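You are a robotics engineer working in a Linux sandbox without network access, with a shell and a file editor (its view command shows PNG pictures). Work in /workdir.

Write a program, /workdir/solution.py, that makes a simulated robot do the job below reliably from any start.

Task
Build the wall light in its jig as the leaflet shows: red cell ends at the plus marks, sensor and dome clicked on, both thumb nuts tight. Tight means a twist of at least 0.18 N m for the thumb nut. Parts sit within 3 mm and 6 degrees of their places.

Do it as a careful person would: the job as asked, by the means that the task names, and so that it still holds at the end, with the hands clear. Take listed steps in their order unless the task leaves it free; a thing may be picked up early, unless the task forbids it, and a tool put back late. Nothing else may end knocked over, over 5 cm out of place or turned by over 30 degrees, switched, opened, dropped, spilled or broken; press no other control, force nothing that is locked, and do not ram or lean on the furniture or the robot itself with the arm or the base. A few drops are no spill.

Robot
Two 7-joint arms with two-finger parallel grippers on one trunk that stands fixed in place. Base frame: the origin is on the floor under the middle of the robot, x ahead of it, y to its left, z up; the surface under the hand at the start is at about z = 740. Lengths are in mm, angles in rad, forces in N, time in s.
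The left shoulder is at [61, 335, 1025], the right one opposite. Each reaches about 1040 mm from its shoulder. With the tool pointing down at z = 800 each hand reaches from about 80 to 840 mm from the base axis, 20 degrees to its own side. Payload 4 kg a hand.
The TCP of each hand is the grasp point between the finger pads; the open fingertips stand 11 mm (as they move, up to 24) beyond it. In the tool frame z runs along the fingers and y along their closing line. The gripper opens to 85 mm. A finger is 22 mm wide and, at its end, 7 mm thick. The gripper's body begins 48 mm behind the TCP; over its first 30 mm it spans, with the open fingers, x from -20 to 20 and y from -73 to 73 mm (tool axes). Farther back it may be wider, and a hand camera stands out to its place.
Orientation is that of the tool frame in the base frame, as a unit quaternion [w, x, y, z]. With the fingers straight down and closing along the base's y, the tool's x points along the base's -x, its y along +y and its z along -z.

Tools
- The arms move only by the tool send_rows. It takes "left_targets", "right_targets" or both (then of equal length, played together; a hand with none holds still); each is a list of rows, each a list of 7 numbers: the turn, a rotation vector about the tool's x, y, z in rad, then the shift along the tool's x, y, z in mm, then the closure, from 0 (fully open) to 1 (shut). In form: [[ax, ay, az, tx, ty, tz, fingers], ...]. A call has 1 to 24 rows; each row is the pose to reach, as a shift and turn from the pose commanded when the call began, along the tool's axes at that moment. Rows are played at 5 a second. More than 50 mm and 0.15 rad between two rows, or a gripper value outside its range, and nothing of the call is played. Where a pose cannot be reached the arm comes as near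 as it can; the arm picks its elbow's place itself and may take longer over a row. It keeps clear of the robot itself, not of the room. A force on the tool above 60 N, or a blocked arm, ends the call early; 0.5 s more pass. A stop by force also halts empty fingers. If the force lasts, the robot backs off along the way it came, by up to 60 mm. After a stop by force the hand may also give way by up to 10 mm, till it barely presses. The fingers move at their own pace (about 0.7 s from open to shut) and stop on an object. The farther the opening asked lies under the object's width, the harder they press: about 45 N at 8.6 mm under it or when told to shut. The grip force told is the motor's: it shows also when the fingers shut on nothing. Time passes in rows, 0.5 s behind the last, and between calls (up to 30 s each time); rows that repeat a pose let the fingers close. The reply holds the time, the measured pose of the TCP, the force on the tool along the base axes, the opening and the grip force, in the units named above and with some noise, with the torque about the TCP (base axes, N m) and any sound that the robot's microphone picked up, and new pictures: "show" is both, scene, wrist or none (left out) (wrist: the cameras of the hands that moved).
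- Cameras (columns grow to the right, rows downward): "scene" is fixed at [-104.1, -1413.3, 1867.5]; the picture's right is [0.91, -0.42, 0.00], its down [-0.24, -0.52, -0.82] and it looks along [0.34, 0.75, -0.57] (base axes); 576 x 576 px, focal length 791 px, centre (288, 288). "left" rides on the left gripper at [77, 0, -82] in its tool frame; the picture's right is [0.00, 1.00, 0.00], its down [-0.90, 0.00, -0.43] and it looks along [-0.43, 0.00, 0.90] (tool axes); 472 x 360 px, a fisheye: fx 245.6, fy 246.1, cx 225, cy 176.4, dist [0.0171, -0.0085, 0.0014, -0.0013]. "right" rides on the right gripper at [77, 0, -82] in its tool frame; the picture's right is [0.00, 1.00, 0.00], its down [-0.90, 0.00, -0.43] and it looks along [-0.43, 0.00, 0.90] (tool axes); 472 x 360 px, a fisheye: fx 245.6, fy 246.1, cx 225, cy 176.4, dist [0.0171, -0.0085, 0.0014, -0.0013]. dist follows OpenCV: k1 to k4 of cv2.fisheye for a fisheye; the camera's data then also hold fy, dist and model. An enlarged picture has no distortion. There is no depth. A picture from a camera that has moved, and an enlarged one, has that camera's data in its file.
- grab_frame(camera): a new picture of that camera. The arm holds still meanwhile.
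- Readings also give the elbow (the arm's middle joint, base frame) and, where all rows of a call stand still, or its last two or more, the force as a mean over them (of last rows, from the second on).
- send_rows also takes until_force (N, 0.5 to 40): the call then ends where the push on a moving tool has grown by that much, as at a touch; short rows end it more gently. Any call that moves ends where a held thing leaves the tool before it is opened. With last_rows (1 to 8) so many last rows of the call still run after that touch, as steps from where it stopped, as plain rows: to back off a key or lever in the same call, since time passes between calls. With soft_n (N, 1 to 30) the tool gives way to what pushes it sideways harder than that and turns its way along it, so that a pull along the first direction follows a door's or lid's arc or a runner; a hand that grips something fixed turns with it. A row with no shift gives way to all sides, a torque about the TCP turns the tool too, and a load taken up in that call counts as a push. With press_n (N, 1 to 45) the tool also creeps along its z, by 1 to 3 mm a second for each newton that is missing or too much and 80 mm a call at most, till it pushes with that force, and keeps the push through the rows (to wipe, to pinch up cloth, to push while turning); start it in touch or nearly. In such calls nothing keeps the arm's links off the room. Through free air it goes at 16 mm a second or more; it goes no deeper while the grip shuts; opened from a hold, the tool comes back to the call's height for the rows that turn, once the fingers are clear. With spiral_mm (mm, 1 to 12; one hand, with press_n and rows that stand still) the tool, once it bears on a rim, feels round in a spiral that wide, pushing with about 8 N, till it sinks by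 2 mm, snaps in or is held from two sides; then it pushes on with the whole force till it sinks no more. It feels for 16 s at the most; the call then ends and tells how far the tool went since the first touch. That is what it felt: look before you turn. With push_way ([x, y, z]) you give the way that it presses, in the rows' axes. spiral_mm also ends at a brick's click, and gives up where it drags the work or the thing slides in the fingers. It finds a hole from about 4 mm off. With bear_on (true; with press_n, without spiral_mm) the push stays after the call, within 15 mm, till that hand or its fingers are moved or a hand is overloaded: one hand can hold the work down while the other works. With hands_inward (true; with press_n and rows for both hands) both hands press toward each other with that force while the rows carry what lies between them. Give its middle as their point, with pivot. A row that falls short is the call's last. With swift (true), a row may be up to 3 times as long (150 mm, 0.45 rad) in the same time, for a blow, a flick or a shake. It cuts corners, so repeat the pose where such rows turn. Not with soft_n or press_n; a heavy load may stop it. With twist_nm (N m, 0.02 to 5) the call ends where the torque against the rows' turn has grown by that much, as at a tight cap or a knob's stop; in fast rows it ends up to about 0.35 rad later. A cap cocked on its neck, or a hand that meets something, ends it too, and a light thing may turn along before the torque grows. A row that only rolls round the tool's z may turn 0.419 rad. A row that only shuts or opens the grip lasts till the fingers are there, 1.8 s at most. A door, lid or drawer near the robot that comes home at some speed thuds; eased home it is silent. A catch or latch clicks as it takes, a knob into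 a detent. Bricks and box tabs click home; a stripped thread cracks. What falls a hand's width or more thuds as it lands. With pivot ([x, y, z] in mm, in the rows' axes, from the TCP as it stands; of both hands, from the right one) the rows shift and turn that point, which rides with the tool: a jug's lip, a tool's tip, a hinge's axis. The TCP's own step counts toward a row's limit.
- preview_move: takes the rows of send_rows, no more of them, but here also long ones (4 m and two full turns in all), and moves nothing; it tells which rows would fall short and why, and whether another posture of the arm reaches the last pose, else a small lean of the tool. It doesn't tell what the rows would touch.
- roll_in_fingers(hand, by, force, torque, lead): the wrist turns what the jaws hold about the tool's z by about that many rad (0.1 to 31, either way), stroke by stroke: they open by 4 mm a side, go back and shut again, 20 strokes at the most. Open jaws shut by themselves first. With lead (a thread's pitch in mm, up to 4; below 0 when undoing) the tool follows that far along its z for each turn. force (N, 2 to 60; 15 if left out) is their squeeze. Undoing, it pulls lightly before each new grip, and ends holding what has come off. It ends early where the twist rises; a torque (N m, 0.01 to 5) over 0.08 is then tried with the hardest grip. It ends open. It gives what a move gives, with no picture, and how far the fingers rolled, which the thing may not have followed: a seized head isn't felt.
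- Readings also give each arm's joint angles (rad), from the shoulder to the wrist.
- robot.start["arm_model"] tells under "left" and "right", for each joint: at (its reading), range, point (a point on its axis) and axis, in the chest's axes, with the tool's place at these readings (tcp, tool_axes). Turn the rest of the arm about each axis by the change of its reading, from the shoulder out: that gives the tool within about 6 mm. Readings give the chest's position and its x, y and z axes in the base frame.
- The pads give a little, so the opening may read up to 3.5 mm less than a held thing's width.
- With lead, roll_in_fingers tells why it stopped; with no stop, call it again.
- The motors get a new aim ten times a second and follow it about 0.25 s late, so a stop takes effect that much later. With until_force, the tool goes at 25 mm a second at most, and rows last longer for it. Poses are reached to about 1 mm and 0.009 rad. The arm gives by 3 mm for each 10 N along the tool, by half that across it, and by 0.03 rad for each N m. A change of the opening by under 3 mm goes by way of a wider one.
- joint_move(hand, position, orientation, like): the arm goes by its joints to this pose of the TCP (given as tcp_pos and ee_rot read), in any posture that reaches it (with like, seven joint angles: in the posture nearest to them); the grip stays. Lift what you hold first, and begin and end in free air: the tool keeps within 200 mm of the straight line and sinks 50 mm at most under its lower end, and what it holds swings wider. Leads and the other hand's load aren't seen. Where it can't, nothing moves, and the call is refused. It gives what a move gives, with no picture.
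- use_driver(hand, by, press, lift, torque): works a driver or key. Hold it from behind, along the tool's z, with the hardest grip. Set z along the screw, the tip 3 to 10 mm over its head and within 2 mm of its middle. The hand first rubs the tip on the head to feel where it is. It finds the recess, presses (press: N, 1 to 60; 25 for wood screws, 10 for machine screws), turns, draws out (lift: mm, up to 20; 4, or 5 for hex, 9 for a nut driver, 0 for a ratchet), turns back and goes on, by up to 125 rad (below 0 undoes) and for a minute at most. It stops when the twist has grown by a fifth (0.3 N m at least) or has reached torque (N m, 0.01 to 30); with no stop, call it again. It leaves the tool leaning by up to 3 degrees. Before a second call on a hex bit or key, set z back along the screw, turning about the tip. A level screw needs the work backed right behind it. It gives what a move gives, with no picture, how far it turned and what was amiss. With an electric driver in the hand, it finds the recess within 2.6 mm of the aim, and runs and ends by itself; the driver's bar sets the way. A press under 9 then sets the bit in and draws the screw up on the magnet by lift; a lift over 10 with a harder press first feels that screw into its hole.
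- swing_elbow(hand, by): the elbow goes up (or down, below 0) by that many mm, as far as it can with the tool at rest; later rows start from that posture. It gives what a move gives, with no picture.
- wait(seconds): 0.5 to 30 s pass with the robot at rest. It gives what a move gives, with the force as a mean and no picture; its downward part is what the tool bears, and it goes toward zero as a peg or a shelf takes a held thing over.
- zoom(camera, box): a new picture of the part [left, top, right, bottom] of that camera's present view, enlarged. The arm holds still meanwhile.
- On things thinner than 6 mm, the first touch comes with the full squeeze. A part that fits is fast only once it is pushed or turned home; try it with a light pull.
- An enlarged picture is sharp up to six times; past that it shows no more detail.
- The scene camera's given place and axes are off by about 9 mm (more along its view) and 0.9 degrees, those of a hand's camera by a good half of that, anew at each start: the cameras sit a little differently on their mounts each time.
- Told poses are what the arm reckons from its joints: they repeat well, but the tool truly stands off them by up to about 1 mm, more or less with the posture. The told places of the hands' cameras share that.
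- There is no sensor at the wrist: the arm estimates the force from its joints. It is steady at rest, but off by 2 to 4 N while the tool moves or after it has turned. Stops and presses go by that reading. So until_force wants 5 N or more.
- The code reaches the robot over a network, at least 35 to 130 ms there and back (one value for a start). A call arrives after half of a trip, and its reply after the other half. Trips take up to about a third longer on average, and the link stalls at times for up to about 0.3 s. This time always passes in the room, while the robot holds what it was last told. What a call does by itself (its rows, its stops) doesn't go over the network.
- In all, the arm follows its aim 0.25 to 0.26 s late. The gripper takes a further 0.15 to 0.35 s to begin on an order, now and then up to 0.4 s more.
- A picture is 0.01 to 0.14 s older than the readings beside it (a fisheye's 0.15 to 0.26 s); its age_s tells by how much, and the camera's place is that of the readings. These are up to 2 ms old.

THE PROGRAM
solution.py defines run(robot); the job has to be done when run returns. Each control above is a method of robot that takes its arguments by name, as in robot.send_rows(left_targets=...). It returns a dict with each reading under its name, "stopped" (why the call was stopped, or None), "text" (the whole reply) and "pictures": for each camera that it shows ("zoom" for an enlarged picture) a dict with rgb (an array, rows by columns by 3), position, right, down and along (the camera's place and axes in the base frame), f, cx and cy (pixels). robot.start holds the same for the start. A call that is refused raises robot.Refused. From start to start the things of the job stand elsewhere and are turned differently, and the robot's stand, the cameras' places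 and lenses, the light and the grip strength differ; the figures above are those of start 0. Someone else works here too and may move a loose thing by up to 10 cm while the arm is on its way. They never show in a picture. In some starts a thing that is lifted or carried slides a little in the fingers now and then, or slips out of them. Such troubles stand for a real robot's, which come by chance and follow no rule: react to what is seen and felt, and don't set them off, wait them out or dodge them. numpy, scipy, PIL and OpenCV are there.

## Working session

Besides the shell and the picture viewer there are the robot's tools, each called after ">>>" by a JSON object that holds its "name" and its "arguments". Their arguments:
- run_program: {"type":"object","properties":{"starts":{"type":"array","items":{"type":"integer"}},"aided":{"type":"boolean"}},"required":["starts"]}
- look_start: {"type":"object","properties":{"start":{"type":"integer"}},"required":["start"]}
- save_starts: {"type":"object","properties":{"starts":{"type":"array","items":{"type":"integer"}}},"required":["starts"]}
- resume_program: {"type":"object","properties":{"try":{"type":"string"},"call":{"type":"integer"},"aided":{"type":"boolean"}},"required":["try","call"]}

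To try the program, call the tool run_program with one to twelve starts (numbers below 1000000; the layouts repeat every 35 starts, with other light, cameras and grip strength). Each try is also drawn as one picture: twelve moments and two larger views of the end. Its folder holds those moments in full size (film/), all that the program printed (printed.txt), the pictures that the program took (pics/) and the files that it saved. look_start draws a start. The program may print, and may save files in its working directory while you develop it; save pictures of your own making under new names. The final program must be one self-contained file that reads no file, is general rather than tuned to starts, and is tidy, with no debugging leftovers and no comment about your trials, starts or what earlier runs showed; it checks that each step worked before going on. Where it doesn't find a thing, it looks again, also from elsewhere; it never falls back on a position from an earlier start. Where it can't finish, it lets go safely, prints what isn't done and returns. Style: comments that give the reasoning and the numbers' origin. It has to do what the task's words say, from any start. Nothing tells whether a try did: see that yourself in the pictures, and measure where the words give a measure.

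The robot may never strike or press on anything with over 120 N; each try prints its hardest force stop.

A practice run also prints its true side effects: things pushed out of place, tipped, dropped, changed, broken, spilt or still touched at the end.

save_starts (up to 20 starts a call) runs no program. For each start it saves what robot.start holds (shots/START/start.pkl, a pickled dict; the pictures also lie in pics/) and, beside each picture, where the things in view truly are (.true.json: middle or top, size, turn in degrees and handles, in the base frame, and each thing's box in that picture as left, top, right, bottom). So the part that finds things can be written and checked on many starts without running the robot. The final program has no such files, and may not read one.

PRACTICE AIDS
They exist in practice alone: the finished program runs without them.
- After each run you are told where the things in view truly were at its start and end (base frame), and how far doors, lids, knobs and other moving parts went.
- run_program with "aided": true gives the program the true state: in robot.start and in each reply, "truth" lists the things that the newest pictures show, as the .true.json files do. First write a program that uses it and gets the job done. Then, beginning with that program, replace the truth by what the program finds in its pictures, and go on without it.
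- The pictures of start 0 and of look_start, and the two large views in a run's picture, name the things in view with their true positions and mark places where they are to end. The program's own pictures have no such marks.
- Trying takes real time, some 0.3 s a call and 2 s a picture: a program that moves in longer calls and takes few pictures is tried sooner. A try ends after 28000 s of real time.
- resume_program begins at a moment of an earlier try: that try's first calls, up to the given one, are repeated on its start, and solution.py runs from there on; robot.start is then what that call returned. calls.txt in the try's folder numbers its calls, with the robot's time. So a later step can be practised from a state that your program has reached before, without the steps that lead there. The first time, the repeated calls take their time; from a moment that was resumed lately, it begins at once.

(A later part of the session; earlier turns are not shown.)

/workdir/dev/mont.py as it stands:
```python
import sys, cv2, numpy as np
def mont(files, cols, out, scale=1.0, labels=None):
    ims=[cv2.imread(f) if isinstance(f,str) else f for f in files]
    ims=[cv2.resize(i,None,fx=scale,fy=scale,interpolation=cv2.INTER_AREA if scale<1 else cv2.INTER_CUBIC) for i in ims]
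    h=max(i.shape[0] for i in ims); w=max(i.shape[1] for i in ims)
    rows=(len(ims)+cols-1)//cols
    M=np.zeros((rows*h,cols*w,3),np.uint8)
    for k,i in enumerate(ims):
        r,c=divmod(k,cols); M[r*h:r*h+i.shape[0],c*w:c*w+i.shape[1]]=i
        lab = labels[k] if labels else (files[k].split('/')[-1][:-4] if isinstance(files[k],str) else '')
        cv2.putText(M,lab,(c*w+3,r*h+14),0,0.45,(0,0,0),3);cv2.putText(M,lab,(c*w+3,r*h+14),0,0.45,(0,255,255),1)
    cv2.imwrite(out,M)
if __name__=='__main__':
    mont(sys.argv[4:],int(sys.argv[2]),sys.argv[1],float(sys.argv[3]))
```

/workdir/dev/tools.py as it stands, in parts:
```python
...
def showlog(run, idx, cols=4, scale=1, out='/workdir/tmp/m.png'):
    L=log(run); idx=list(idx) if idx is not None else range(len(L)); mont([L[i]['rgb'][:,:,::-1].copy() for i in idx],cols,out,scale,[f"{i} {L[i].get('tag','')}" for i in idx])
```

```bash
cd /workdir; d=$(ls -d runs/*start0 | tail -1); echo $d; grep -v "_ee_rot\|_torque\|_width\|grip_f\|chest\|contact" $d/out.txt | cut -c1-250; ls -l --time-style=full-iso runs/008*/log.pkl | cut -c30-; python3 -c "
import sys; sys.path.insert(0,'dev')
from tools import *
showlog('$d'[5:],[2,3,4,5,6,7,10,11])"
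```

```text
runs/008_start0
left 3 [ 0.   0.3 -0.4] [-0.278  0.182 -0.419  1.906  0.082  1.072  2.967] [128.9, 356.1, 1438.9] 1.6 real 1.9
right 3 [-0.2  0.5  0.1] [-0.771  0.644 -1.541  1.869  0.67   1.321  2.182] [229.2, -510.9, 1364.9] 1.6 real 2.0
["left joints allow a turn about the tool's z of: [0.175, -6.109]", "right joints allow a turn about the tool's z of: [5.934, -1.396]"]
  frame 2 survey real 3.8
  frame 3 survey real 2.9
left 4 [ 0.1 -0.1 -0.5] [ 0.101  0.777 -0.386  1.028  0.271  1.381  2.707] [352.0, 306.0, 1326.1] 3.6 real 3.7
right 4 [-0.8  0.1 -0.4] [-0.023  1.012 -1.147  0.929  0.883  1.609  2.344] [414.0, -347.1, 1252.1] 3.6 real 3.7
["left joints allow a turn about the tool's z of: [0.524, -6.283]", "right joints allow a turn about the tool's z of: [5.934, -0.698]"]
  frame 4 survey real 2.2
  frame 5 survey real 1.7
left 4 [-0.3  0.3 -0.4] [-0.255  0.749 -0.213  1.08   0.15   1.326  2.506] [335.2, 407.1, 1334.1] 5.4 real 2.4
right 4 [-0.1 -0.7 -0.1] [-0.496  0.951 -1.091  1.084  0.806  1.513  2.039] [354.0, -499.1, 1273.8] 5.4 real 2.4
["left joints allow a turn about the tool's z of: [0.698, -6.109]", "right joints allow a turn about the tool's z of: [5.934, -1.047]"]
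  frame 6 survey real 2.8
  frame 7 survey real 2.6
  zoom 8 fingers real 1.6
  zoom 9 fingers real 2.2
left 9 [-0.5 -0.3 -0.3] [ 0.894  1.084  1.55   1.538 -1.086  1.564  0.635] [304.1, 44.8, 1215.8] 8.7 real 5.3
right 9 [-0.4  0.2 -0.1] [ 0.775  0.744  0.724  1.407 -0.506  1.183  0.007] [270.0, -133.0, 1332.1] 8.7 real 5.3
["left joints allow a turn about the tool's z of: [4.014, -3.665]", "right joints allow a turn about the tool's z of: [1.745, -4.189]"]
  frame 10 survey real 2.8
  frame 11 survey real 2.7
  zoom 12 fingers real 2.3
  zoom 13 fingers real 2.1
time: 10.7
left_tcp_pos: [560.1, 230.3, 899.9]
left_joint angles: [0.777, 0.798, 1.058, 1.531, -0.719, 1.239, 0.389]
left_elbow: [282.9, 123.1, 1315.1]
right_tcp_pos: [559.8, -130.3, 899.9]
right_joint angles: [0.775, 0.744, 0.723, 1.407, -0.506, 1.182, 0.009]
right_elbow: [271.0, -134.0, 1332.0]
time: 12.1
left_tcp_pos: [560.0, 230.1, 899.8]
left_joint angles: [0.778, 0.798, 1.058, 1.531, -0.719, 1.239, 0.389]
left_elbow: [283.1, 122.0, 1315.0]
right_tcp_pos: [559.9, -130.4, 900.0]
right_joint angles: [0.625, 0.688, 0.438, 1.4, -0.305, 1.122, -0.143]
right_elbow: [282.1, -177.0, 1348.0]
right hand out of reach, approached as far as the arm can: row 1
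780 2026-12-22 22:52:58.422537486 +0000 runs/008_start0/log.pkl
780 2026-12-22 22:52:09.482535697 +0000 runs/008_start1/log.pkl
780 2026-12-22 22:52:59.858537538 +0000 runs/008_start10/log.pkl
780 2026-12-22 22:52:10.758535743 +0000 runs/008_start13/log.pkl
780 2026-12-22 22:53:34.586911190 +0000 runs/008_start18/log.pkl
780 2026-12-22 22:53:40.674729018 +0000 runs/008_start23/log.pkl
780 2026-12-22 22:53:38.230538941 +0000 runs/008_start26/log.pkl
780 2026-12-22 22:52:09.006535679 +0000 runs/008_start27/log.pkl
780 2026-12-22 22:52:10.747749858 +0000 runs/008_start3/log.pkl
780 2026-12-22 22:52:53.814537317 +0000 runs/008_start32/log.pkl
780 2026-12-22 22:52:52.850537282 +0000 runs/008_start6/log.pkl
780 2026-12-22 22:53:36.282538869 +0000 runs/008_start9/log.pkl
```

View /workdir/tmp/m.png

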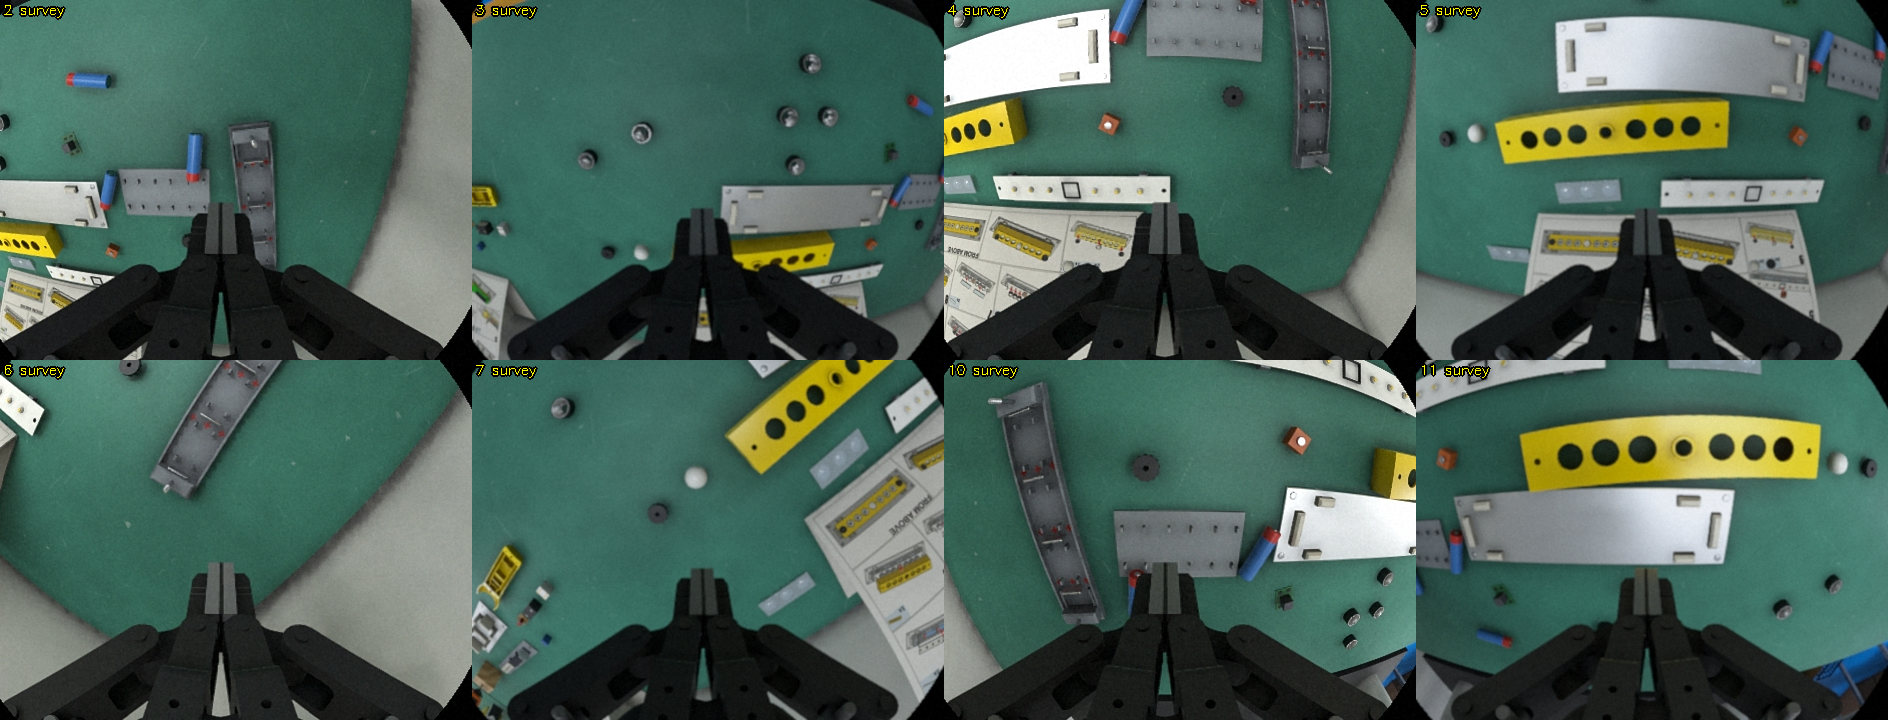

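```bash
cd /workdir; ls; ls dev runs tmp | head -120
```

```text
dev
pics
runs
shots
solution.py
start0
tmp
dev:
base0.py
base1.py
cal1.py
cal2.py
cal3.py
cal4.py
dim1.py
mont.py
tools.py
tri1.py
vis0.py

runs:
002_start1
004_start3
005_start3
006_start3
006_start38
007_start3
008_start0
008_start1
008_start10
008_start13
008_start18
008_start23
008_start26
008_start27
008_start3
008_start32
008_start6
008_start9

tmp:
cal.pkl
cal_start3.npy
cal_start38.npy
fix3.pkl
m.png
m0.png
m1.png
m2.png
```

```bash
cd /workdir/dev; cat tools.py; cat vis0.py
```

```text
import json, glob, pickle, numpy as np, cv2, sys
sys.path.insert(0,'/workdir/dev')
from mont import mont
from scipy.spatial.transform import Rotation as Rot
np.set_printoptions(suppress=True, precision=3, linewidth=200)
def loadpic(path):
    d=json.load(open(path[:-4]+'.json')); d['rgb']=cv2.imread(path)[:,:,::-1].copy(); return d
class Cam:
    def __init__(s,d,fix=None):
        if isinstance(d,str): d=loadpic(d)
        s.d=d; s.rgb=d['rgb']; s.p=np.array(d['position'],float)
        s.R=Rot.from_matrix(np.array([d['right'],d['down'],d['along']],float).T).as_matrix()
        if fix is not None:
            s.p=s.p+s.R@fix[:3]; s.R=s.R@Rot.from_rotvec(fix[3:6]).as_matrix()
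        s.f=np.array([d['f'],d.get('fy',d['f'])]); s.c=np.array([d['cx'],d['cy']]); s.k=d.get('dist') if d.get('model')=='fisheye' else None
    def proj(s,P):
        q=(np.asarray(P,float)-s.p)@s.R
        if s.k is None: return q[...,:2]/np.maximum(q[...,2:],1e-6)*s.f+s.c
        r=np.hypot(q[...,0],q[...,1])+1e-9; t=np.arctan2(r,q[...,2]); k=s.k
        td=t*(1+k[0]*t**2+k[1]*t**4+k[2]*t**6+k[3]*t**8)
        return q[...,:2]*(td/r)[...,None]*s.f+s.c
    def ray(s,uv):
        m=(np.asarray(uv,float)-s.c)/s.f
        if s.k is None: q=np.concatenate([m,np.ones_like(m[...,:1])],-1)
        else:
            td=np.linalg.norm(m,axis=-1)+1e-9; t=td.copy(); k=s.k
            for _ in range(8): t=td/(1+k[0]*t**2+k[1]*t**4+k[2]*t**6+k[3]*t**8)
            q=np.concatenate([m*(np.sin(t)/td)[...,None],np.cos(t)[...,None]],-1)
        return q@s.R.T
    def hit(s,uv,z):
        d=s.ray(uv); return s.p+d*((z-s.p[2])/d[...,2:])
    def ortho(s,x0,x1,y0,y1,z,res):
        X,Y=np.meshgrid(np.arange(x0,x1,res),np.arange(y0,y1,res),indexing='ij')
        uv=s.proj(np.stack([X,Y,np.full_like(X,z,dtype=float)],-1)).astype(np.float32)
        return cv2.remap(s.rgb,uv[...,0],uv[...,1],cv2.INTER_LINEAR)
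def truth(s):
    T={}
    for c in ('scene','left','right'):
        for t in json.load(open(f'/workdir/shots/{s}/pics/000_{c}.true.json'))['things']:
            T[(t['name'],tuple(t['centre']))]=t
    return list(T.values())
def log(run): return pickle.load(open(f'/workdir/runs/{run}/log.pkl','rb'))
def showlog(run, idx, cols=4, scale=1, out='/workdir/tmp/m.png'):
    L=log(run); idx=list(idx) if idx is not None else range(len(L)); mont([L[i]['rgb'][:,:,::-1].copy() for i in idx],cols,out,scale,[f"{i} {L[i].get('tag','')}" for i in idx])
from tools import *
from scipy.ndimage import map_coordinates
def pose(p=(0,0,0), r=(0,0,0)):
    T=np.eye(4); T[:3,3]=p; r=np.asarray(r,float); T[:3,:3]=r if r.ndim==2 else cv2.Rodrigues(r)[0]; return T
def delta(x): return pose(x[:3],x[3:6])
inv=np.linalg.inv
def apply(T,P): return np.asarray(P,float)@T[:3,:3].T+T[:3,3]
def unit(v): return v/(np.linalg.norm(v,axis=-1,keepdims=True)+1e-12)
def rect(lx,ly,z,x=0,y=0): return np.array([[x+a*lx/2,y+b*ly/2,z] for a,b in ((1,-1),(1,1),(-1,1),(-1,-1))],float)
def disc(d,z,x=0,y=0,n=32):
    a=np.arange(n)*2*np.pi/n; r=d/2/np.cos(np.pi/n)
    return np.c_[x+r*np.cos(a),y+r*np.sin(a),np.full(n,z)]
class Shape:
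    counts=None
    def __init__(s,step=1.5): s.step=step; s.E=[]; s.solids=[]
    def loft(s,*rings,foot=True,T=None,seen=True,solid=True):
        V=np.array(rings,float)
        if T is not None: V=apply(T,V)
        W=np.roll(V,-1,1)
        side=unit(np.cross(W[:-1]-V[:-1],V[1:]-V[:-1]))
        up=np.broadcast_to(unit(np.cross(V[0,1]-V[0,0],V[0,2]-V[0,1])),V[:1].shape)
        N=np.concatenate([-up,side,up])
        if seen:
            k=0 if foot else 1
            s.E.append(np.stack([V,W,N[:-1],N[1:]],2)[k:].reshape(-1,4,3))
            s.E.append(np.stack([V[:-1],V[1:],side,np.roll(side,1,1)],2).reshape(-1,4,3))
        n=np.r_[N[0,:1],side.reshape(-1,3),N[-1,:1]]; p=np.r_[V[0,:1],V[:-1].reshape(-1,3),V[-1,:1]]
        if solid: s.solids.append((n,(n*p).sum(1)))
        return s
    def mark(s,ring,T=None,closed=True):
        up=np.broadcast_to([0,0,1.],ring.shape)
        if T is not None: ring=apply(T,ring); up=up@T[:3,:3].T
        E=np.stack([ring,np.roll(ring,-1,0),up,0*up],1)
        s.E.append(E if closed else E[:-1]); return s
    def done(s,counts=None):
        E=np.concatenate(s.E); L=np.linalg.norm(E[:,1]-E[:,0],axis=1)
        s.counts=np.clip(np.round(L/s.step),1,60).astype(int) if counts is None else counts
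        u=np.concatenate([(np.arange(k)+.5)/k for k in s.counts])[:,None]; E=np.repeat(E,s.counts,0)
        s.P=E[:,0]+u*(E[:,1]-E[:,0]); s.t=unit(E[:,1]-E[:,0]); s.a,s.b=E[:,2],E[:,3]; s.sharp=(s.a*s.b).sum(1)<0.82
        return s
    def hides(s,P,eye):
        d=unit(eye-P); out=np.zeros(len(P),bool)
        for n,h in s.solids:
            den=d@n.T; t=(h-0.05-P@n.T)/np.where(abs(den)<1e-9,1e-9,den)
            out|=np.maximum(np.where(den<0,t,0).max(1),0)<np.where(den>=0,t,1e9).min(1)
        return out
    def visible(s,eye):
        v=eye-s.P; a=(v*s.a).sum(1)>0; b=(v*s.b).sum(1)>0
        i=np.flatnonzero((a!=b)|(a&s.sharp))
        return i[~s.hides(s.P[i],eye)]
class View(Cam):
    def __init__(s,d,fix=None):
        super().__init__(d,fix); s.T=pose(s.p,s.R)
        s.im=cv2.GaussianBlur(np.sqrt(s.rgb.astype(np.float32)+8)*16,(0,0),0.8)
    def pix(s,q):
        return s.proj(apply(s.T,q))
    def sample(s,uv): 
        uv=uv.astype(np.float32); return cv2.remap(s.im,uv[...,0],uv[...,1],cv2.INTER_CUBIC,borderMode=cv2.BORDER_REPLICATE)
    def match(s,shape,M,reach,mask=None):
        i=shape.visible(inv(M)[:3,3]); q=apply(M,shape.P[i]); u=s.pix(q)
        h,w=s.rgb.shape[:2]; ok=(q[:,2]>20)&(u>3).all(1)&(u<[w-4,h-4]).all(1)
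        if mask is not None: ok&=~mask(q)
        i,u=i[ok],u[ok]
        if not len(i): return i,u,u,np.zeros(0)
        t=unit(s.pix(apply(M,shape.P[i]+0.1*shape.t[i]))-u); n=t[:,::-1]*[1,-1]
        k=np.arange(-np.ceil(reach)-1.5,np.ceil(reach)+1.6,0.5)
        pr=sum(s.sample(u[:,None]+k[None,:,None]*n[:,None]+a*t[:,None]) for a in (-1.5,0,1.5))/3
        g=np.linalg.norm(pr[:,2:]-pr[:,:-2],axis=2); l,c,r=g[:,:-2],g[:,1:-1],g[:,2:]; k=k[2:-2]
        j=np.argmax(np.where((c>=l)&(c>r),c/(c+8),0)*np.exp(-.5*(k/reach*1.5)**2),1); a=np.arange(len(j))
        l,c,r=l[a,j],c[a,j],r[a,j]
        off=k[j]+0.25*(r-l)/np.maximum(2*c-l-r,1e-6)
        wt=np.where((c>=l)&(c>r),c**2/(c**2+25),0); off=np.where(wt>0,off,reach)
        return i,u+off[:,None]*n,n,wt
def adjust(build,x0,sigma,reaches=(12,8,5,3,2,2,2),verbose=True):
    """build(x, counts) -> list of (view, shape, M[, mask])"""
    x=np.array(x0,float); sigma=np.array(sigma,float); free=np.flatnonzero(sigma>0)
    for reach in reaches:
        B=build(x); ms=[b[0].match(b[1],b[2],reach,*b[3:]) for b in B]
        def res(x): return np.concatenate([((b[0].pix(apply(b[2],b[1].P[i]))-u)*n).sum(1) for b,(i,u,n,w) in zip(build(x),ms)])
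        r=res(x); w0=np.concatenate([m[3] for m in ms])
        J=np.array([(res(x+np.eye(len(x))[k]*sigma[k]*1e-3)-r)/1e-3 for k in free]).T
        d=np.zeros(len(free))
        for _ in range(6):
            w=w0/(1+((r+J@d)/(reach/3.5))**2)
            H=J.T@(J*w[:,None])+np.eye(len(free))
            d=-np.linalg.solve(H,J.T@(w*r)+((x-x0)[free]/sigma[free]))
        x[free]+=d*sigma[free]
    r=res(x); k=np.cumsum([len(m[0]) for m in ms])[:-1]
    if verbose: print('med',[round(float(np.median(abs(a[b>.5]))),2) if (b>.5).any() else None for a,b in zip(np.split(r,k),np.split(w0,k))])
    return x
def overlay(B,cols=4,scale=1,out='/workdir/tmp/m.png'):
    ims={}
    for v,sh,M,*m in B:
        if id(v) not in ims: ims[id(v)]=cv2.resize(v.rgb[:,:,::-1],None,fx=scale,fy=scale,interpolation=cv2.INTER_CUBIC)
        im=ims[id(v)]; q=apply(M,sh.P[sh.visible(inv(M)[:3,3])]); q=q[q[:,2]>20]
        if m: q=q[~m[0](q)]
        for u in (v.pix(q)+.5)*scale-.5:
            if 0<=u[0]<im.shape[1]-1 and 0<=u[1]<im.shape[0]-1: im[int(round(u[1])),int(round(u[0]))]=(255,0,255)
    mont(list(ims.values()),cols,out,1,[str(i) for i in range(len(ims))])
class Dims:
    def __init__(s,fn,**d):
        s.fn=fn; s.names=list(d); s.x0=np.array(list(d.values()),float); s.counts=fn(**d).done().counts; s.cache={}
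    def __call__(s,x):
        k=tuple(x)
        if k not in s.cache:
            if len(s.cache)>50: s.cache.clear()
            s.cache[k]=s.fn(**dict(zip(s.names,x))).done(s.counts)
        return s.cache[k]
    def show(s,x): print({n:round(float(v),2) for n,v in zip(s.names,x)})
def tri(*obs):
    A=np.zeros((3,3)); b=np.zeros(3)
    for v,uv in obs:
        d=unit(v.ray(uv)); Q=np.eye(3)-np.outer(d,d); A+=Q; b+=Q@v.p
    return np.linalg.solve(A,b)
```

```bash
cd /workdir/dev; cat base1.py; cat ../solution.py | tail -60
```

```text
import numpy as np, cv2, time, os, pickle
from scipy.spatial.transform import Rotation as Rot
np.set_printoptions(suppress=True, precision=3, linewidth=200)
rad = np.radians
def down(yaw):
    c, s = np.cos(yaw), np.sin(yaw)
    return np.array([[c, s, 0], [s, -c, 0], [0, 0, -1.0]])
def rv(v): return Rot.from_rotvec(v).as_matrix()
def wrap(a): return (a + np.pi) % (2 * np.pi) - np.pi
def split(R):
    z = R[:, 2]; ax = np.cross([0, 0, -1], z); n = np.linalg.norm(ax)
    v = ax / max(n, 1e-9) * np.arctan2(n, -z[2])
    x = rv(-v) @ R[:, 0]
    return v, np.arctan2(x[1], x[0])
class Arm:
    def __init__(s, robot, side):
        s.robot, s.side = robot, side
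        s.sign = 1 if side == 'left' else -1
        s.sh = np.array([60, 330 * s.sign, 1025.])
        s.take(robot.start)
        s.cp, s.cR = s.p.copy(), s.R.copy()
        s.grip = 0.0 if s.width > 80 else 1 - s.width / 85
        d = robot.start['pictures'].get(side) or robot.grab_frame(camera=side)['pictures'][side]
        s.mp = s.R.T @ (d['position'] - s.p); s.mR = s.R.T @ np.array([d['right'], d['down'], d['along']]).T
        s.lens = d
    def take(s, r):
        s.r = r
        s.p = np.array(r[s.side + '_tcp_pos'])
        w, x, y, z = r[s.side + '_ee_rot']
        s.R = Rot.from_quat([x, y, z, w]).as_matrix()
        s.width = r[s.side + '_width']
        s.q = np.array(r[s.side + '_joint angles'])
        s.F = np.array(r[s.side + '_contact_force'])
    def send(s, poses, **kw):
        rows = [[*Rot.from_matrix(s.cR.T @ R).as_rotvec(), *(s.cR.T @ (p - s.cp)), g] for p, R, g in poses]
        r = s.robot.send_rows(**{s.side + '_targets': [[float(v) for v in row] for row in rows]}, **kw)
        s.take(r)
        s.cp, s.cR, s.grip = poses[-1]
        extra = [l for l in r['text'].split('\n') if not l.startswith(('time', 'left_', 'right_', 'chest', 'left joints allow', 'right joints allow'))]
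        if extra: print('   ', extra)
        if r['stopped'] or np.linalg.norm(s.p - s.cp) > 12:
            print('STOP', r['stopped']); s.cp, s.cR = s.p.copy(), s.R.copy()
        return r
    def yaw_at(s, p, yaw):
        mid = np.arctan2(*(p - s.sh)[1::-1]) - s.sign * rad(25)
        return mid + wrap(yaw - mid)
    def go(s, p=None, R=None, w=None, step=45, turn=0.14, hold=0, **kw):
        t0 = time.time()
        p = s.cp if p is None else np.array(p, float); R = s.cR if R is None else R
        g = s.grip if w is None else 1 - w / 85
        v0, a0 = split(s.cR); v1, a1 = split(R)
        a0, a1 = s.yaw_at(s.cp, a0), s.yaw_at(p, a1)
        n = int(max(1, np.ceil(np.linalg.norm(p - s.cp) / step), np.ceil((abs(a1 - a0) + np.linalg.norm(v1 - v0)) / turn)))
        P = [(s.cp + (p - s.cp) * u, rv(v0 + (v1 - v0) * u) @ down(a0 + (a1 - a0) * u), g) for u in np.arange(1, n + 1) / n]
        P += P[-1:] * hold
        for i in range(0, len(P), 24):
            r = s.send(P[i:i + 24], **kw)
            if r['stopped']: break
        print(s.side, 'go', p.round(1), 'yaw', round(np.degrees(a1)), 'err', (s.p - p).round(2), Rot.from_matrix(s.R @ R.T).as_rotvec().round(4), 'q', s.q, 'F', s.F, 'w', s.width, r[s.side + '_grip_force'], 't', r['time'], 'real %.1f' % (time.time() - t0))
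        return r
    def zoom(s, P, radius, tag=''):
        t0 = time.time()
        q = s.mR.T @ (s.R.T @ (np.array(P, float) - s.p) - s.mp)
        t = np.arctan2(np.hypot(q[0], q[1]), q[2]); d = s.lens
        u = q[:2] / np.hypot(q[0], q[1]) * t * d['f'] + [d['cx'], d['cy']]
        h = min(max(39, radius / np.linalg.norm(q) * d['f']), 179)
        u = np.clip(u, h, [472 - h, 360 - h])
        r = s.robot.zoom(camera=s.side, box=[int(round(v)) for v in (*(u - h), *(u + h))])
        LOG.append(dict(r['pictures']['zoom'], tag=tag, side=s.side, tp=s.p, tR=s.R, w=s.width, q=s.q, truth=r.get('truth')))
        print('  zoom', len(LOG) - 1, tag, 'real %.1f' % (time.time() - t0))
    def frame(s, tag=''):
        t0 = time.time()
        r = s.robot.grab_frame(camera=s.side)
        LOG.append(dict(r['pictures'][s.side], tag=tag, side=s.side, tp=s.p, tR=s.R, w=s.width, q=s.q, truth=r.get('truth')))
        print('  frame', len(LOG) - 1, tag, 'real %.1f' % (time.time() - t0))
    def view(s, P, yaw, dist, tilt=0, off=0, **kw):
        R = down(rad(yaw)) @ rv([0, rad(tilt), 0])
        a = rad(25.5 + off)
        p = np.array(P, float) - R @ (np.array([77, 0, -82]) + dist * np.array([-np.sin(a), 0, np.cos(a)]))
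        return s.go(p, R, hold=2, **kw)
LOG = []
_out = open("out.txt", "w")
import builtins
def print(*a): builtins.print(*a, file=_out, flush=True)
def run(robot):
    try:
        main(robot, Arm(robot, 'left'), Arm(robot, 'right'))
    finally:
        pickle.dump(LOG, open('log.pkl', 'wb'))
            r = s.send(P[i:i + 24], **kw)
            if r['stopped']: break
        print(s.side, 'go', p.round(1), 'yaw', round(np.degrees(a1)), 'err', (s.p - p).round(2), Rot.from_matrix(s.R @ R.T).as_rotvec().round(4), 'q', s.q, 'F', s.F, 'w', s.width, r[s.side + '_grip_force'], 't', r['time'], 'real %.1f' % (time.time() - t0))
        return r
    def zoom(s, P, radius, tag=''):
        t0 = time.time()
        q = s.mR.T @ (s.R.T @ (np.array(P, float) - s.p) - s.mp)
        t = np.arctan2(np.hypot(q[0], q[1]), q[2]); d = s.lens
        u = q[:2] / np.hypot(q[0], q[1]) * t * d['f'] + [d['cx'], d['cy']]
        h = min(max(39, radius / np.linalg.norm(q) * d['f']), 179)
        u = np.clip(u, h, [472 - h, 360 - h])
        r = s.robot.zoom(camera=s.side, box=[int(round(v)) for v in (*(u - h), *(u + h))])
        LOG.append(dict(r['pictures']['zoom'], tag=tag, side=s.side, tp=s.p, tR=s.R, w=s.width, q=s.q, truth=r.get('truth')))
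        print('  zoom', len(LOG) - 1, tag, 'real %.1f' % (time.time() - t0))
    def frame(s, tag=''):
        t0 = time.time()
        r = s.robot.grab_frame(camera=s.side)
        LOG.append(dict(r['pictures'][s.side], tag=tag, side=s.side, tp=s.p, tR=s.R, w=s.width, q=s.q, truth=r.get('truth')))
        print('  frame', len(LOG) - 1, tag, 'real %.1f' % (time.time() - t0))
    def view(s, P, yaw, dist, tilt=0, off=0, **kw):
        R = down(rad(yaw)) @ rv([0, rad(tilt), 0])
        a = rad(25.5 + off)
        p = np.array(P, float) - R @ (np.array([77, 0, -82]) + dist * np.array([-np.sin(a), 0, np.cos(a)]))
        return s.go(p, R, hold=2, **kw)
LOG = []
_out = open("out.txt", "w")
import builtins
def print(*a): builtins.print(*a, file=_out, flush=True)
def run(robot):
    try:
        main(robot, Arm(robot, 'left'), Arm(robot, 'right'))
    finally:
        pickle.dump(LOG, open('log.pkl', 'wb'))
def both(robot, goals, w, hold=2):
    paths = {}
    n = 1
    for a, (p, R) in goals.items():
        p = np.array(p, float); v0, a0 = split(a.cR); v1, a1 = split(R); a0, a1 = a.yaw_at(a.cp, a0), a.yaw_at(p, a1)
        n = int(max(n, np.ceil(np.linalg.norm(p - a.cp) / 70), np.ceil((abs(a1 - a0) + np.linalg.norm(v1 - v0)) / .3)))
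        paths[a] = (p, v0, v1, a0, a1)
    kw = {}
    for a, (p, v0, v1, a0, a1) in paths.items():
        P = [(a.cp + (p - a.cp) * u, rv(v0 + (v1 - v0) * u) @ down(a0 + (a1 - a0) * u)) for u in np.arange(1, n + 1) / n]; P += P[-1:] * hold
        kw[a.side + '_targets'] = [[float(v) for v in (*Rot.from_matrix(a.cR.T @ R).as_rotvec(), *(a.cR.T @ (p - a.cp)), 1 - w / 85)] for p, R in P]
        a.cp, a.cR = P[-1]; a.grip = 1 - w / 85
    t0 = time.time()
    r = robot.send_rows(swift=True, **kw)
    for a in goals: a.take(r); print(a.side, n, (a.p - a.cp).round(1), a.q, r[a.side + '_elbow'], r['time'], 'real %.1f' % (time.time() - t0))
    print([l for l in r['text'].split('\n') if not l.startswith(('time', 'left_', 'right_', 'chest'))])
def main(robot, L, R):
    for a in (L, R): LOG.append(dict(robot.start['pictures'][a.side], tag='start', side=a.side, tp=a.p, tR=a.R, w=a.width, q=a.q))
    for (pl, yl), (pr, yr) in ((((400,300,980),180), ((400,-260,980),180)), (((630,170,960),180), ((630,-120,960),180)), (((640,420,950),-140), ((640,-370,950),140))):
        both(robot, {L: (pl, down(rad(yl))), R: (pr, down(rad(yr)))}, 0)
        L.frame('survey'); R.frame('survey')
    for a in (L, R): a.zoom(a.p-[0,0,5], 25, 'fingers')
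    both(robot, {L: ((560,230,900), down(rad(0))), R: ((560,-130,900), down(rad(0)))}, 0)
    L.frame('survey'); R.frame('survey')
    for a in (L, R): a.zoom(a.p-[0,0,5], 25, 'fingers')
    for a in (L, R):
        r = robot.swing_elbow(hand=a.side, by=100); print(r['text'])
```

```bash
cd /workdir/dev; cat cal4.py; echo ------; cat cal1.py | head -40; echo -----; cat dim1.py
```

```text
from cal3 import *
L=log('007_start3'); old=pickle.load(open('../tmp/cal.pkl','rb')); fix={}
d0=np.array([328.5,87.9,7.9,2.95,2.9,145.5,39.8,10.25,114.8,32.7,23.85,8.4,155.6,35.9,-.7])
for side in ('left','right'):
    V=[View(d) for d in L if d['tag']=='jig' and d['side']==side]+[View(d) for d in log('006_start3') if d['tag']=='jig' and d['side']==side and d['q'][5]>0.2]
    M0=np.mean([inv(pose(v.d['tp'],v.d['tR']))@v.T for v in V],0)
    vf=View([d for d in L if d['tag']=='fingers' and d['side']==side][-1])
    def build(x):
        sh=D(x[12:]); T=pose([582,140,745],[0,0,np.pi/2])@delta(x[:6])
        return [(v,sh,inv(v.T@delta(x[6:12]))@T) for v in V]+[(vf,PADS,inv(M0@delta(x[6:12])))]*3
    x0=np.r_[np.zeros(6),old['3',side],d0]; s6=[9,9,9,.02,.02,.02]
    x=adjust(build,x0,np.r_[9,9,9,1e-4,1e-4,.02,s6,0*d0],(12,8,6,4,3))
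    x=adjust(build,x,np.r_[9,9,9,1e-4,1e-4,.02,s6,0*d0+.5],(3,3,2,2))
    print(side,x[:6],x[6:12]); D.show(x[12:]); fix[side]=x[6:12]
pickle.dump(fix,open('../tmp/fix3.pkl','wb'))
------
from vis0 import *
def jig(pl=328,pw=88,bh=6,ch=3,cw=3,ex=145.5,el=40,bw=10,sx=115,sy=32.5,sl=24,sd=9,scx=155,scy=35,pz=-0.3):
    s=Shape(1.5)
    s.mark(rect(pl,pw,pz))
    for a in (1,-1):
        s.loft(rect(bw,el,0,a*ex),rect(bw,el,bh,a*ex),rect(bw-2*cw,el-2*cw,bh+ch,a*ex))
        for b in (1,-1):
            s.loft(rect(sl,bw,0,a*sx,b*sy),rect(sl,bw,bh,a*sx,b*sy),rect(sl-2*cw,bw-2*cw,bh+ch,a*sx,b*sy))
            s.mark(disc(sd,0.6,a*scx,b*scy,16))
    return s
D=Dims(jig,pl=328,pw=88,bh=6,ch=3,cw=3,ex=145.5,el=40,bw=10,sx=115,sy=32.5,sl=24,sd=9,scx=155,scy=35,pz=-.3)
if __name__=='__main__':
  for run in ('006_start3','006_start38'):
    L=log(run); V=[View(d) for d in L if d['tag']=='jig']
    f0=[v.f.copy() for v in V]
    def build(x):
        sh=D(x[20:]); T=pose([582,140,746],[0,0,np.pi/2])@delta(x[:6])
        for v,f in zip(V,f0): v.f=f*(1+x[18+(v.d['side']=='right')])
        return [(v,sh,inv(v.T@delta(x[6:12] if v.d['side']=='left' else x[12:18]))@T) for v in V]
    x0=np.r_[np.zeros(20),D.x0]; s6=[9,9,9,.02,.02,.02]
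    x=adjust(build,x0,np.r_[9,9,1,0,0,.01,s6,s6,0,0,0*D.x0],(50,40,30,20,14,10,6,4))
    x=adjust(build,x,np.r_[s6,s6,s6,0.01,0.01,1+0*D.x0],(6,4,3,2,2))
    print(x[:6],'\n',x[6:12],'\n',x[12:18],x[18:20]*100); D.show(x[20:])
    np.save(f'../tmp/cal_{run[4:]}.npy',x)
  overlay(build(x),6,1)
-----
from tri1 import *
def case(wh=14,wt=2.5,fl=2.5,px=127,pl=19,pw=48,ps=21,pt=24,pc=2.5,sx=126.7,sd=5,st=61,sc=2,td=3,c0=-115,cp=68,ct=2,cw=22,ch=17,lx=21.5,ly=10.5,ll=5,lw=2,lh=10,ry=19,rx=104,rl=24,rh=6,rw=2,plx=27.3,ply=18.5,pa=7,pb=2.2,th=44):
    s=Shape(1.0)
    def box(lx,ly,z0,z1,x=0,y=0,**k): s.loft(rect(lx,ly,z0,x,y),rect(lx,ly,z1,x,y),**k)
    box(280,54,0,fl,seen=False)
    for a in (1,-1):
        box(280,wt,0,wh,0,a*(27-wt/2)); box(wt,54-2*wt,0,wh,a*(140-wt/2))
        s.loft(rect(pl,pw,fl,a*px),rect(pl,pw,ps,a*px),rect(pl-2*pc,pw-2*pc,pt,a*px))
        s.loft(disc(sd,pt,a*sx,n=16),disc(sd,st-sc,a*sx,n=16),disc(td,st,a*sx,n=16))
        box(rl,rw,fl,rh,rx,a*ry)
    for k in range(4): box(ct,cw,fl,ch,c0+k*cp)
    for k in range(3):
        m=c0+(k+.5)*cp
        for a in (1,-1):
            for b in (1,-1): box(ll,lw,fl,lh,m+a*lx,b*ly)
        for b in (-1,0,1):
            A,B=pa/2,pb/2; q=np.array([[A,-B],[A,B],[B,B]]); q=np.r_[q,q@[[0,1],[-1,0]]]; q=np.r_[q,-q]
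            s.mark(np.c_[q+[m+plx,b*ply],np.full(12,fl+.1)])
    return s
def strip(l=269,w=40,t=1.6,hx=126.5,hd=6,l0=34,lp=30.5,d0=8.5,h0=4,d1=5,h1=6,fo=24.5,fh=5.6,fw=2,yd=5,yh=6.5):
    s=Shape(1.0); s.loft(rect(l,w,0),rect(l,w,t))
    for a in (1,-1):
        s.mark(disc(hd,t,a*hx,n=16))
        s.loft(rect(fo,fw,t,0,a*(fo-fw)/2),rect(fo,fw,fh,0,a*(fo-fw)/2)); s.loft(rect(fw,fo,t,a*(fo-fw)/2),rect(fw,fo,fh,a*(fo-fw)/2))
        for k in range(3):
            x=a*(l0+k*lp); s.loft(disc(d0,t,x,n=24),disc(d0,h0,x,n=24),disc(d1,h1,x,n=24),disc(d1,yh,x,n=24))
    return s
def hood(l=280,w=54,h=37,hx=126.5,hd=6,l0=34,lp=30.5,wd=22,co=20,ci=14,ch=41,cc=1):
    s=Shape(1.0); s.loft(rect(l,w,0),rect(l,w,h)); s.loft(disc(co,h),disc(co,ch-cc),disc(co-2*cc,ch)); s.mark(disc(ci,ch))
    for a in (1,-1):
        s.mark(disc(hd,h,a*hx,n=16))
        for k in range(3): s.mark(disc(wd,h,a*(l0+k*lp)))
    return s
def board(l=26,w=36,t=1.6,bl=14,bw=14,bh=17.6,cx=6,cy=13,cl=6,cw=4,chh=2.8):
    s=Shape(.7); s.loft(rect(l,w,0),rect(l,w,t)); s.loft(rect(bl,bw,t),rect(bl,bw,bh))
    for a in (1,-1):
        for b in (1,-1): s.loft(rect(cl,cw,t,a*cx,b*cy),rect(cl,cw,chh,a*cx,b*cy))
    return s
def nut(d=24,h=14,z0=4,hub=14,hd=5.5,kd=25):
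    s=Shape(.7); s.loft(disc(kd,z0),disc(kd,h-1.5),disc(d,h)); s.loft(disc(hub,0),disc(hub,z0)); s.mark(disc(hd,h)); return s
def sensor(w=20,h=14,d=8,t=18):
    s=Shape(.7); s.loft(rect(w,w,0),rect(w,w,h)); s.loft(disc(d,h),disc(d,t)); return s
def cell(l=65,d=18,r=12):
    s=Shape(1); T=pose([0,0,9],[0,np.pi/2,0]); s.loft(disc(d,-l/2),disc(d,l/2),T=T); return s
def cup(d=27,h=16,i=24):
    s=Shape(1); s.loft(disc(d,0),disc(d,h)); s.mark(disc(i,h)); return s
def lens(l=92,w=33,z0=4,z1=7):
    s=Shape(1); s.loft(rect(l,w,z0),rect(l,w,z1)); return s
def dome(d=25,h0=10,d1=22,h1=14,d2=16,h2=17,d3=8,h3=19):
    s=Shape(.7); s.loft(disc(d,0),disc(d,h0),disc(d1,h1),disc(d2,h2),disc(d3,h3)); return s
import inspect
def fit(fn,views,p,yaw,fixed=(),reaches=(8,6,5,4,3,3,2,2)):
    D=Dims(fn,**{k:v.default for k,v in inspect.signature(fn).parameters.items()}); n=len(views)
    def build(x):
        sh=D(x[3+3*n:]); return [(v,sh,inv(v.T)@pose(np.r_[p]+[x[0],x[1],0]+x[3+3*k:6+3*k],[0,0,np.radians(yaw)+x[2]])) for k,v in enumerate(views)]
    x=adjust(build,np.r_[np.zeros(3+3*n),D.x0],np.r_[9,9,.1,[.02]*3*n,0*D.x0],(25,15,10,6),False)
    x=adjust(build,x,np.r_[9,9,.1,[.02]*3*n,[0 if k in fixed else 1 for k in D.names]],reaches)
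    print(fn.__name__,x[:3],x[3:3+3*n].round(1)); D.show(x[3+3*n:]); return build(x)
if __name__=='__main__':
    ex=lambda n,s='right': View(f'../runs/005_start3/pics/{n:03d}_zoom.png',fix[s])
    B=fit(case,V[5:13],[688,304,740],-89)
    B2=fit(strip,V[13:17],[765,240,752],-90)
    B3=fit(hood,V[31:35],[683,-25,740],-90,('l',))
    B4=fit(board,V[17:19],[775,564,740],156)
    B5=fit(nut,V[19:21],[672,544,740],0)
    B6=fit(sensor,V[23:25],[489,558,740],92)
    fit(cell,V[21:23],[591,550,740],-10)
    B7=fit(cup,[V[35],ex(32)],[618,-155,740],0)
    B8=fit(lens,[V[37],V[38],ex(28)],[501,-123,740],-166)
    B9=fit(dome,[V[39],ex(39)],[808,-141,740],0,('d1','d2','d3'))
    overlay([B[4],B[5],B2[0],B3[1],B5[0],B7[1],B8[1],B9[0]],4,1)
```

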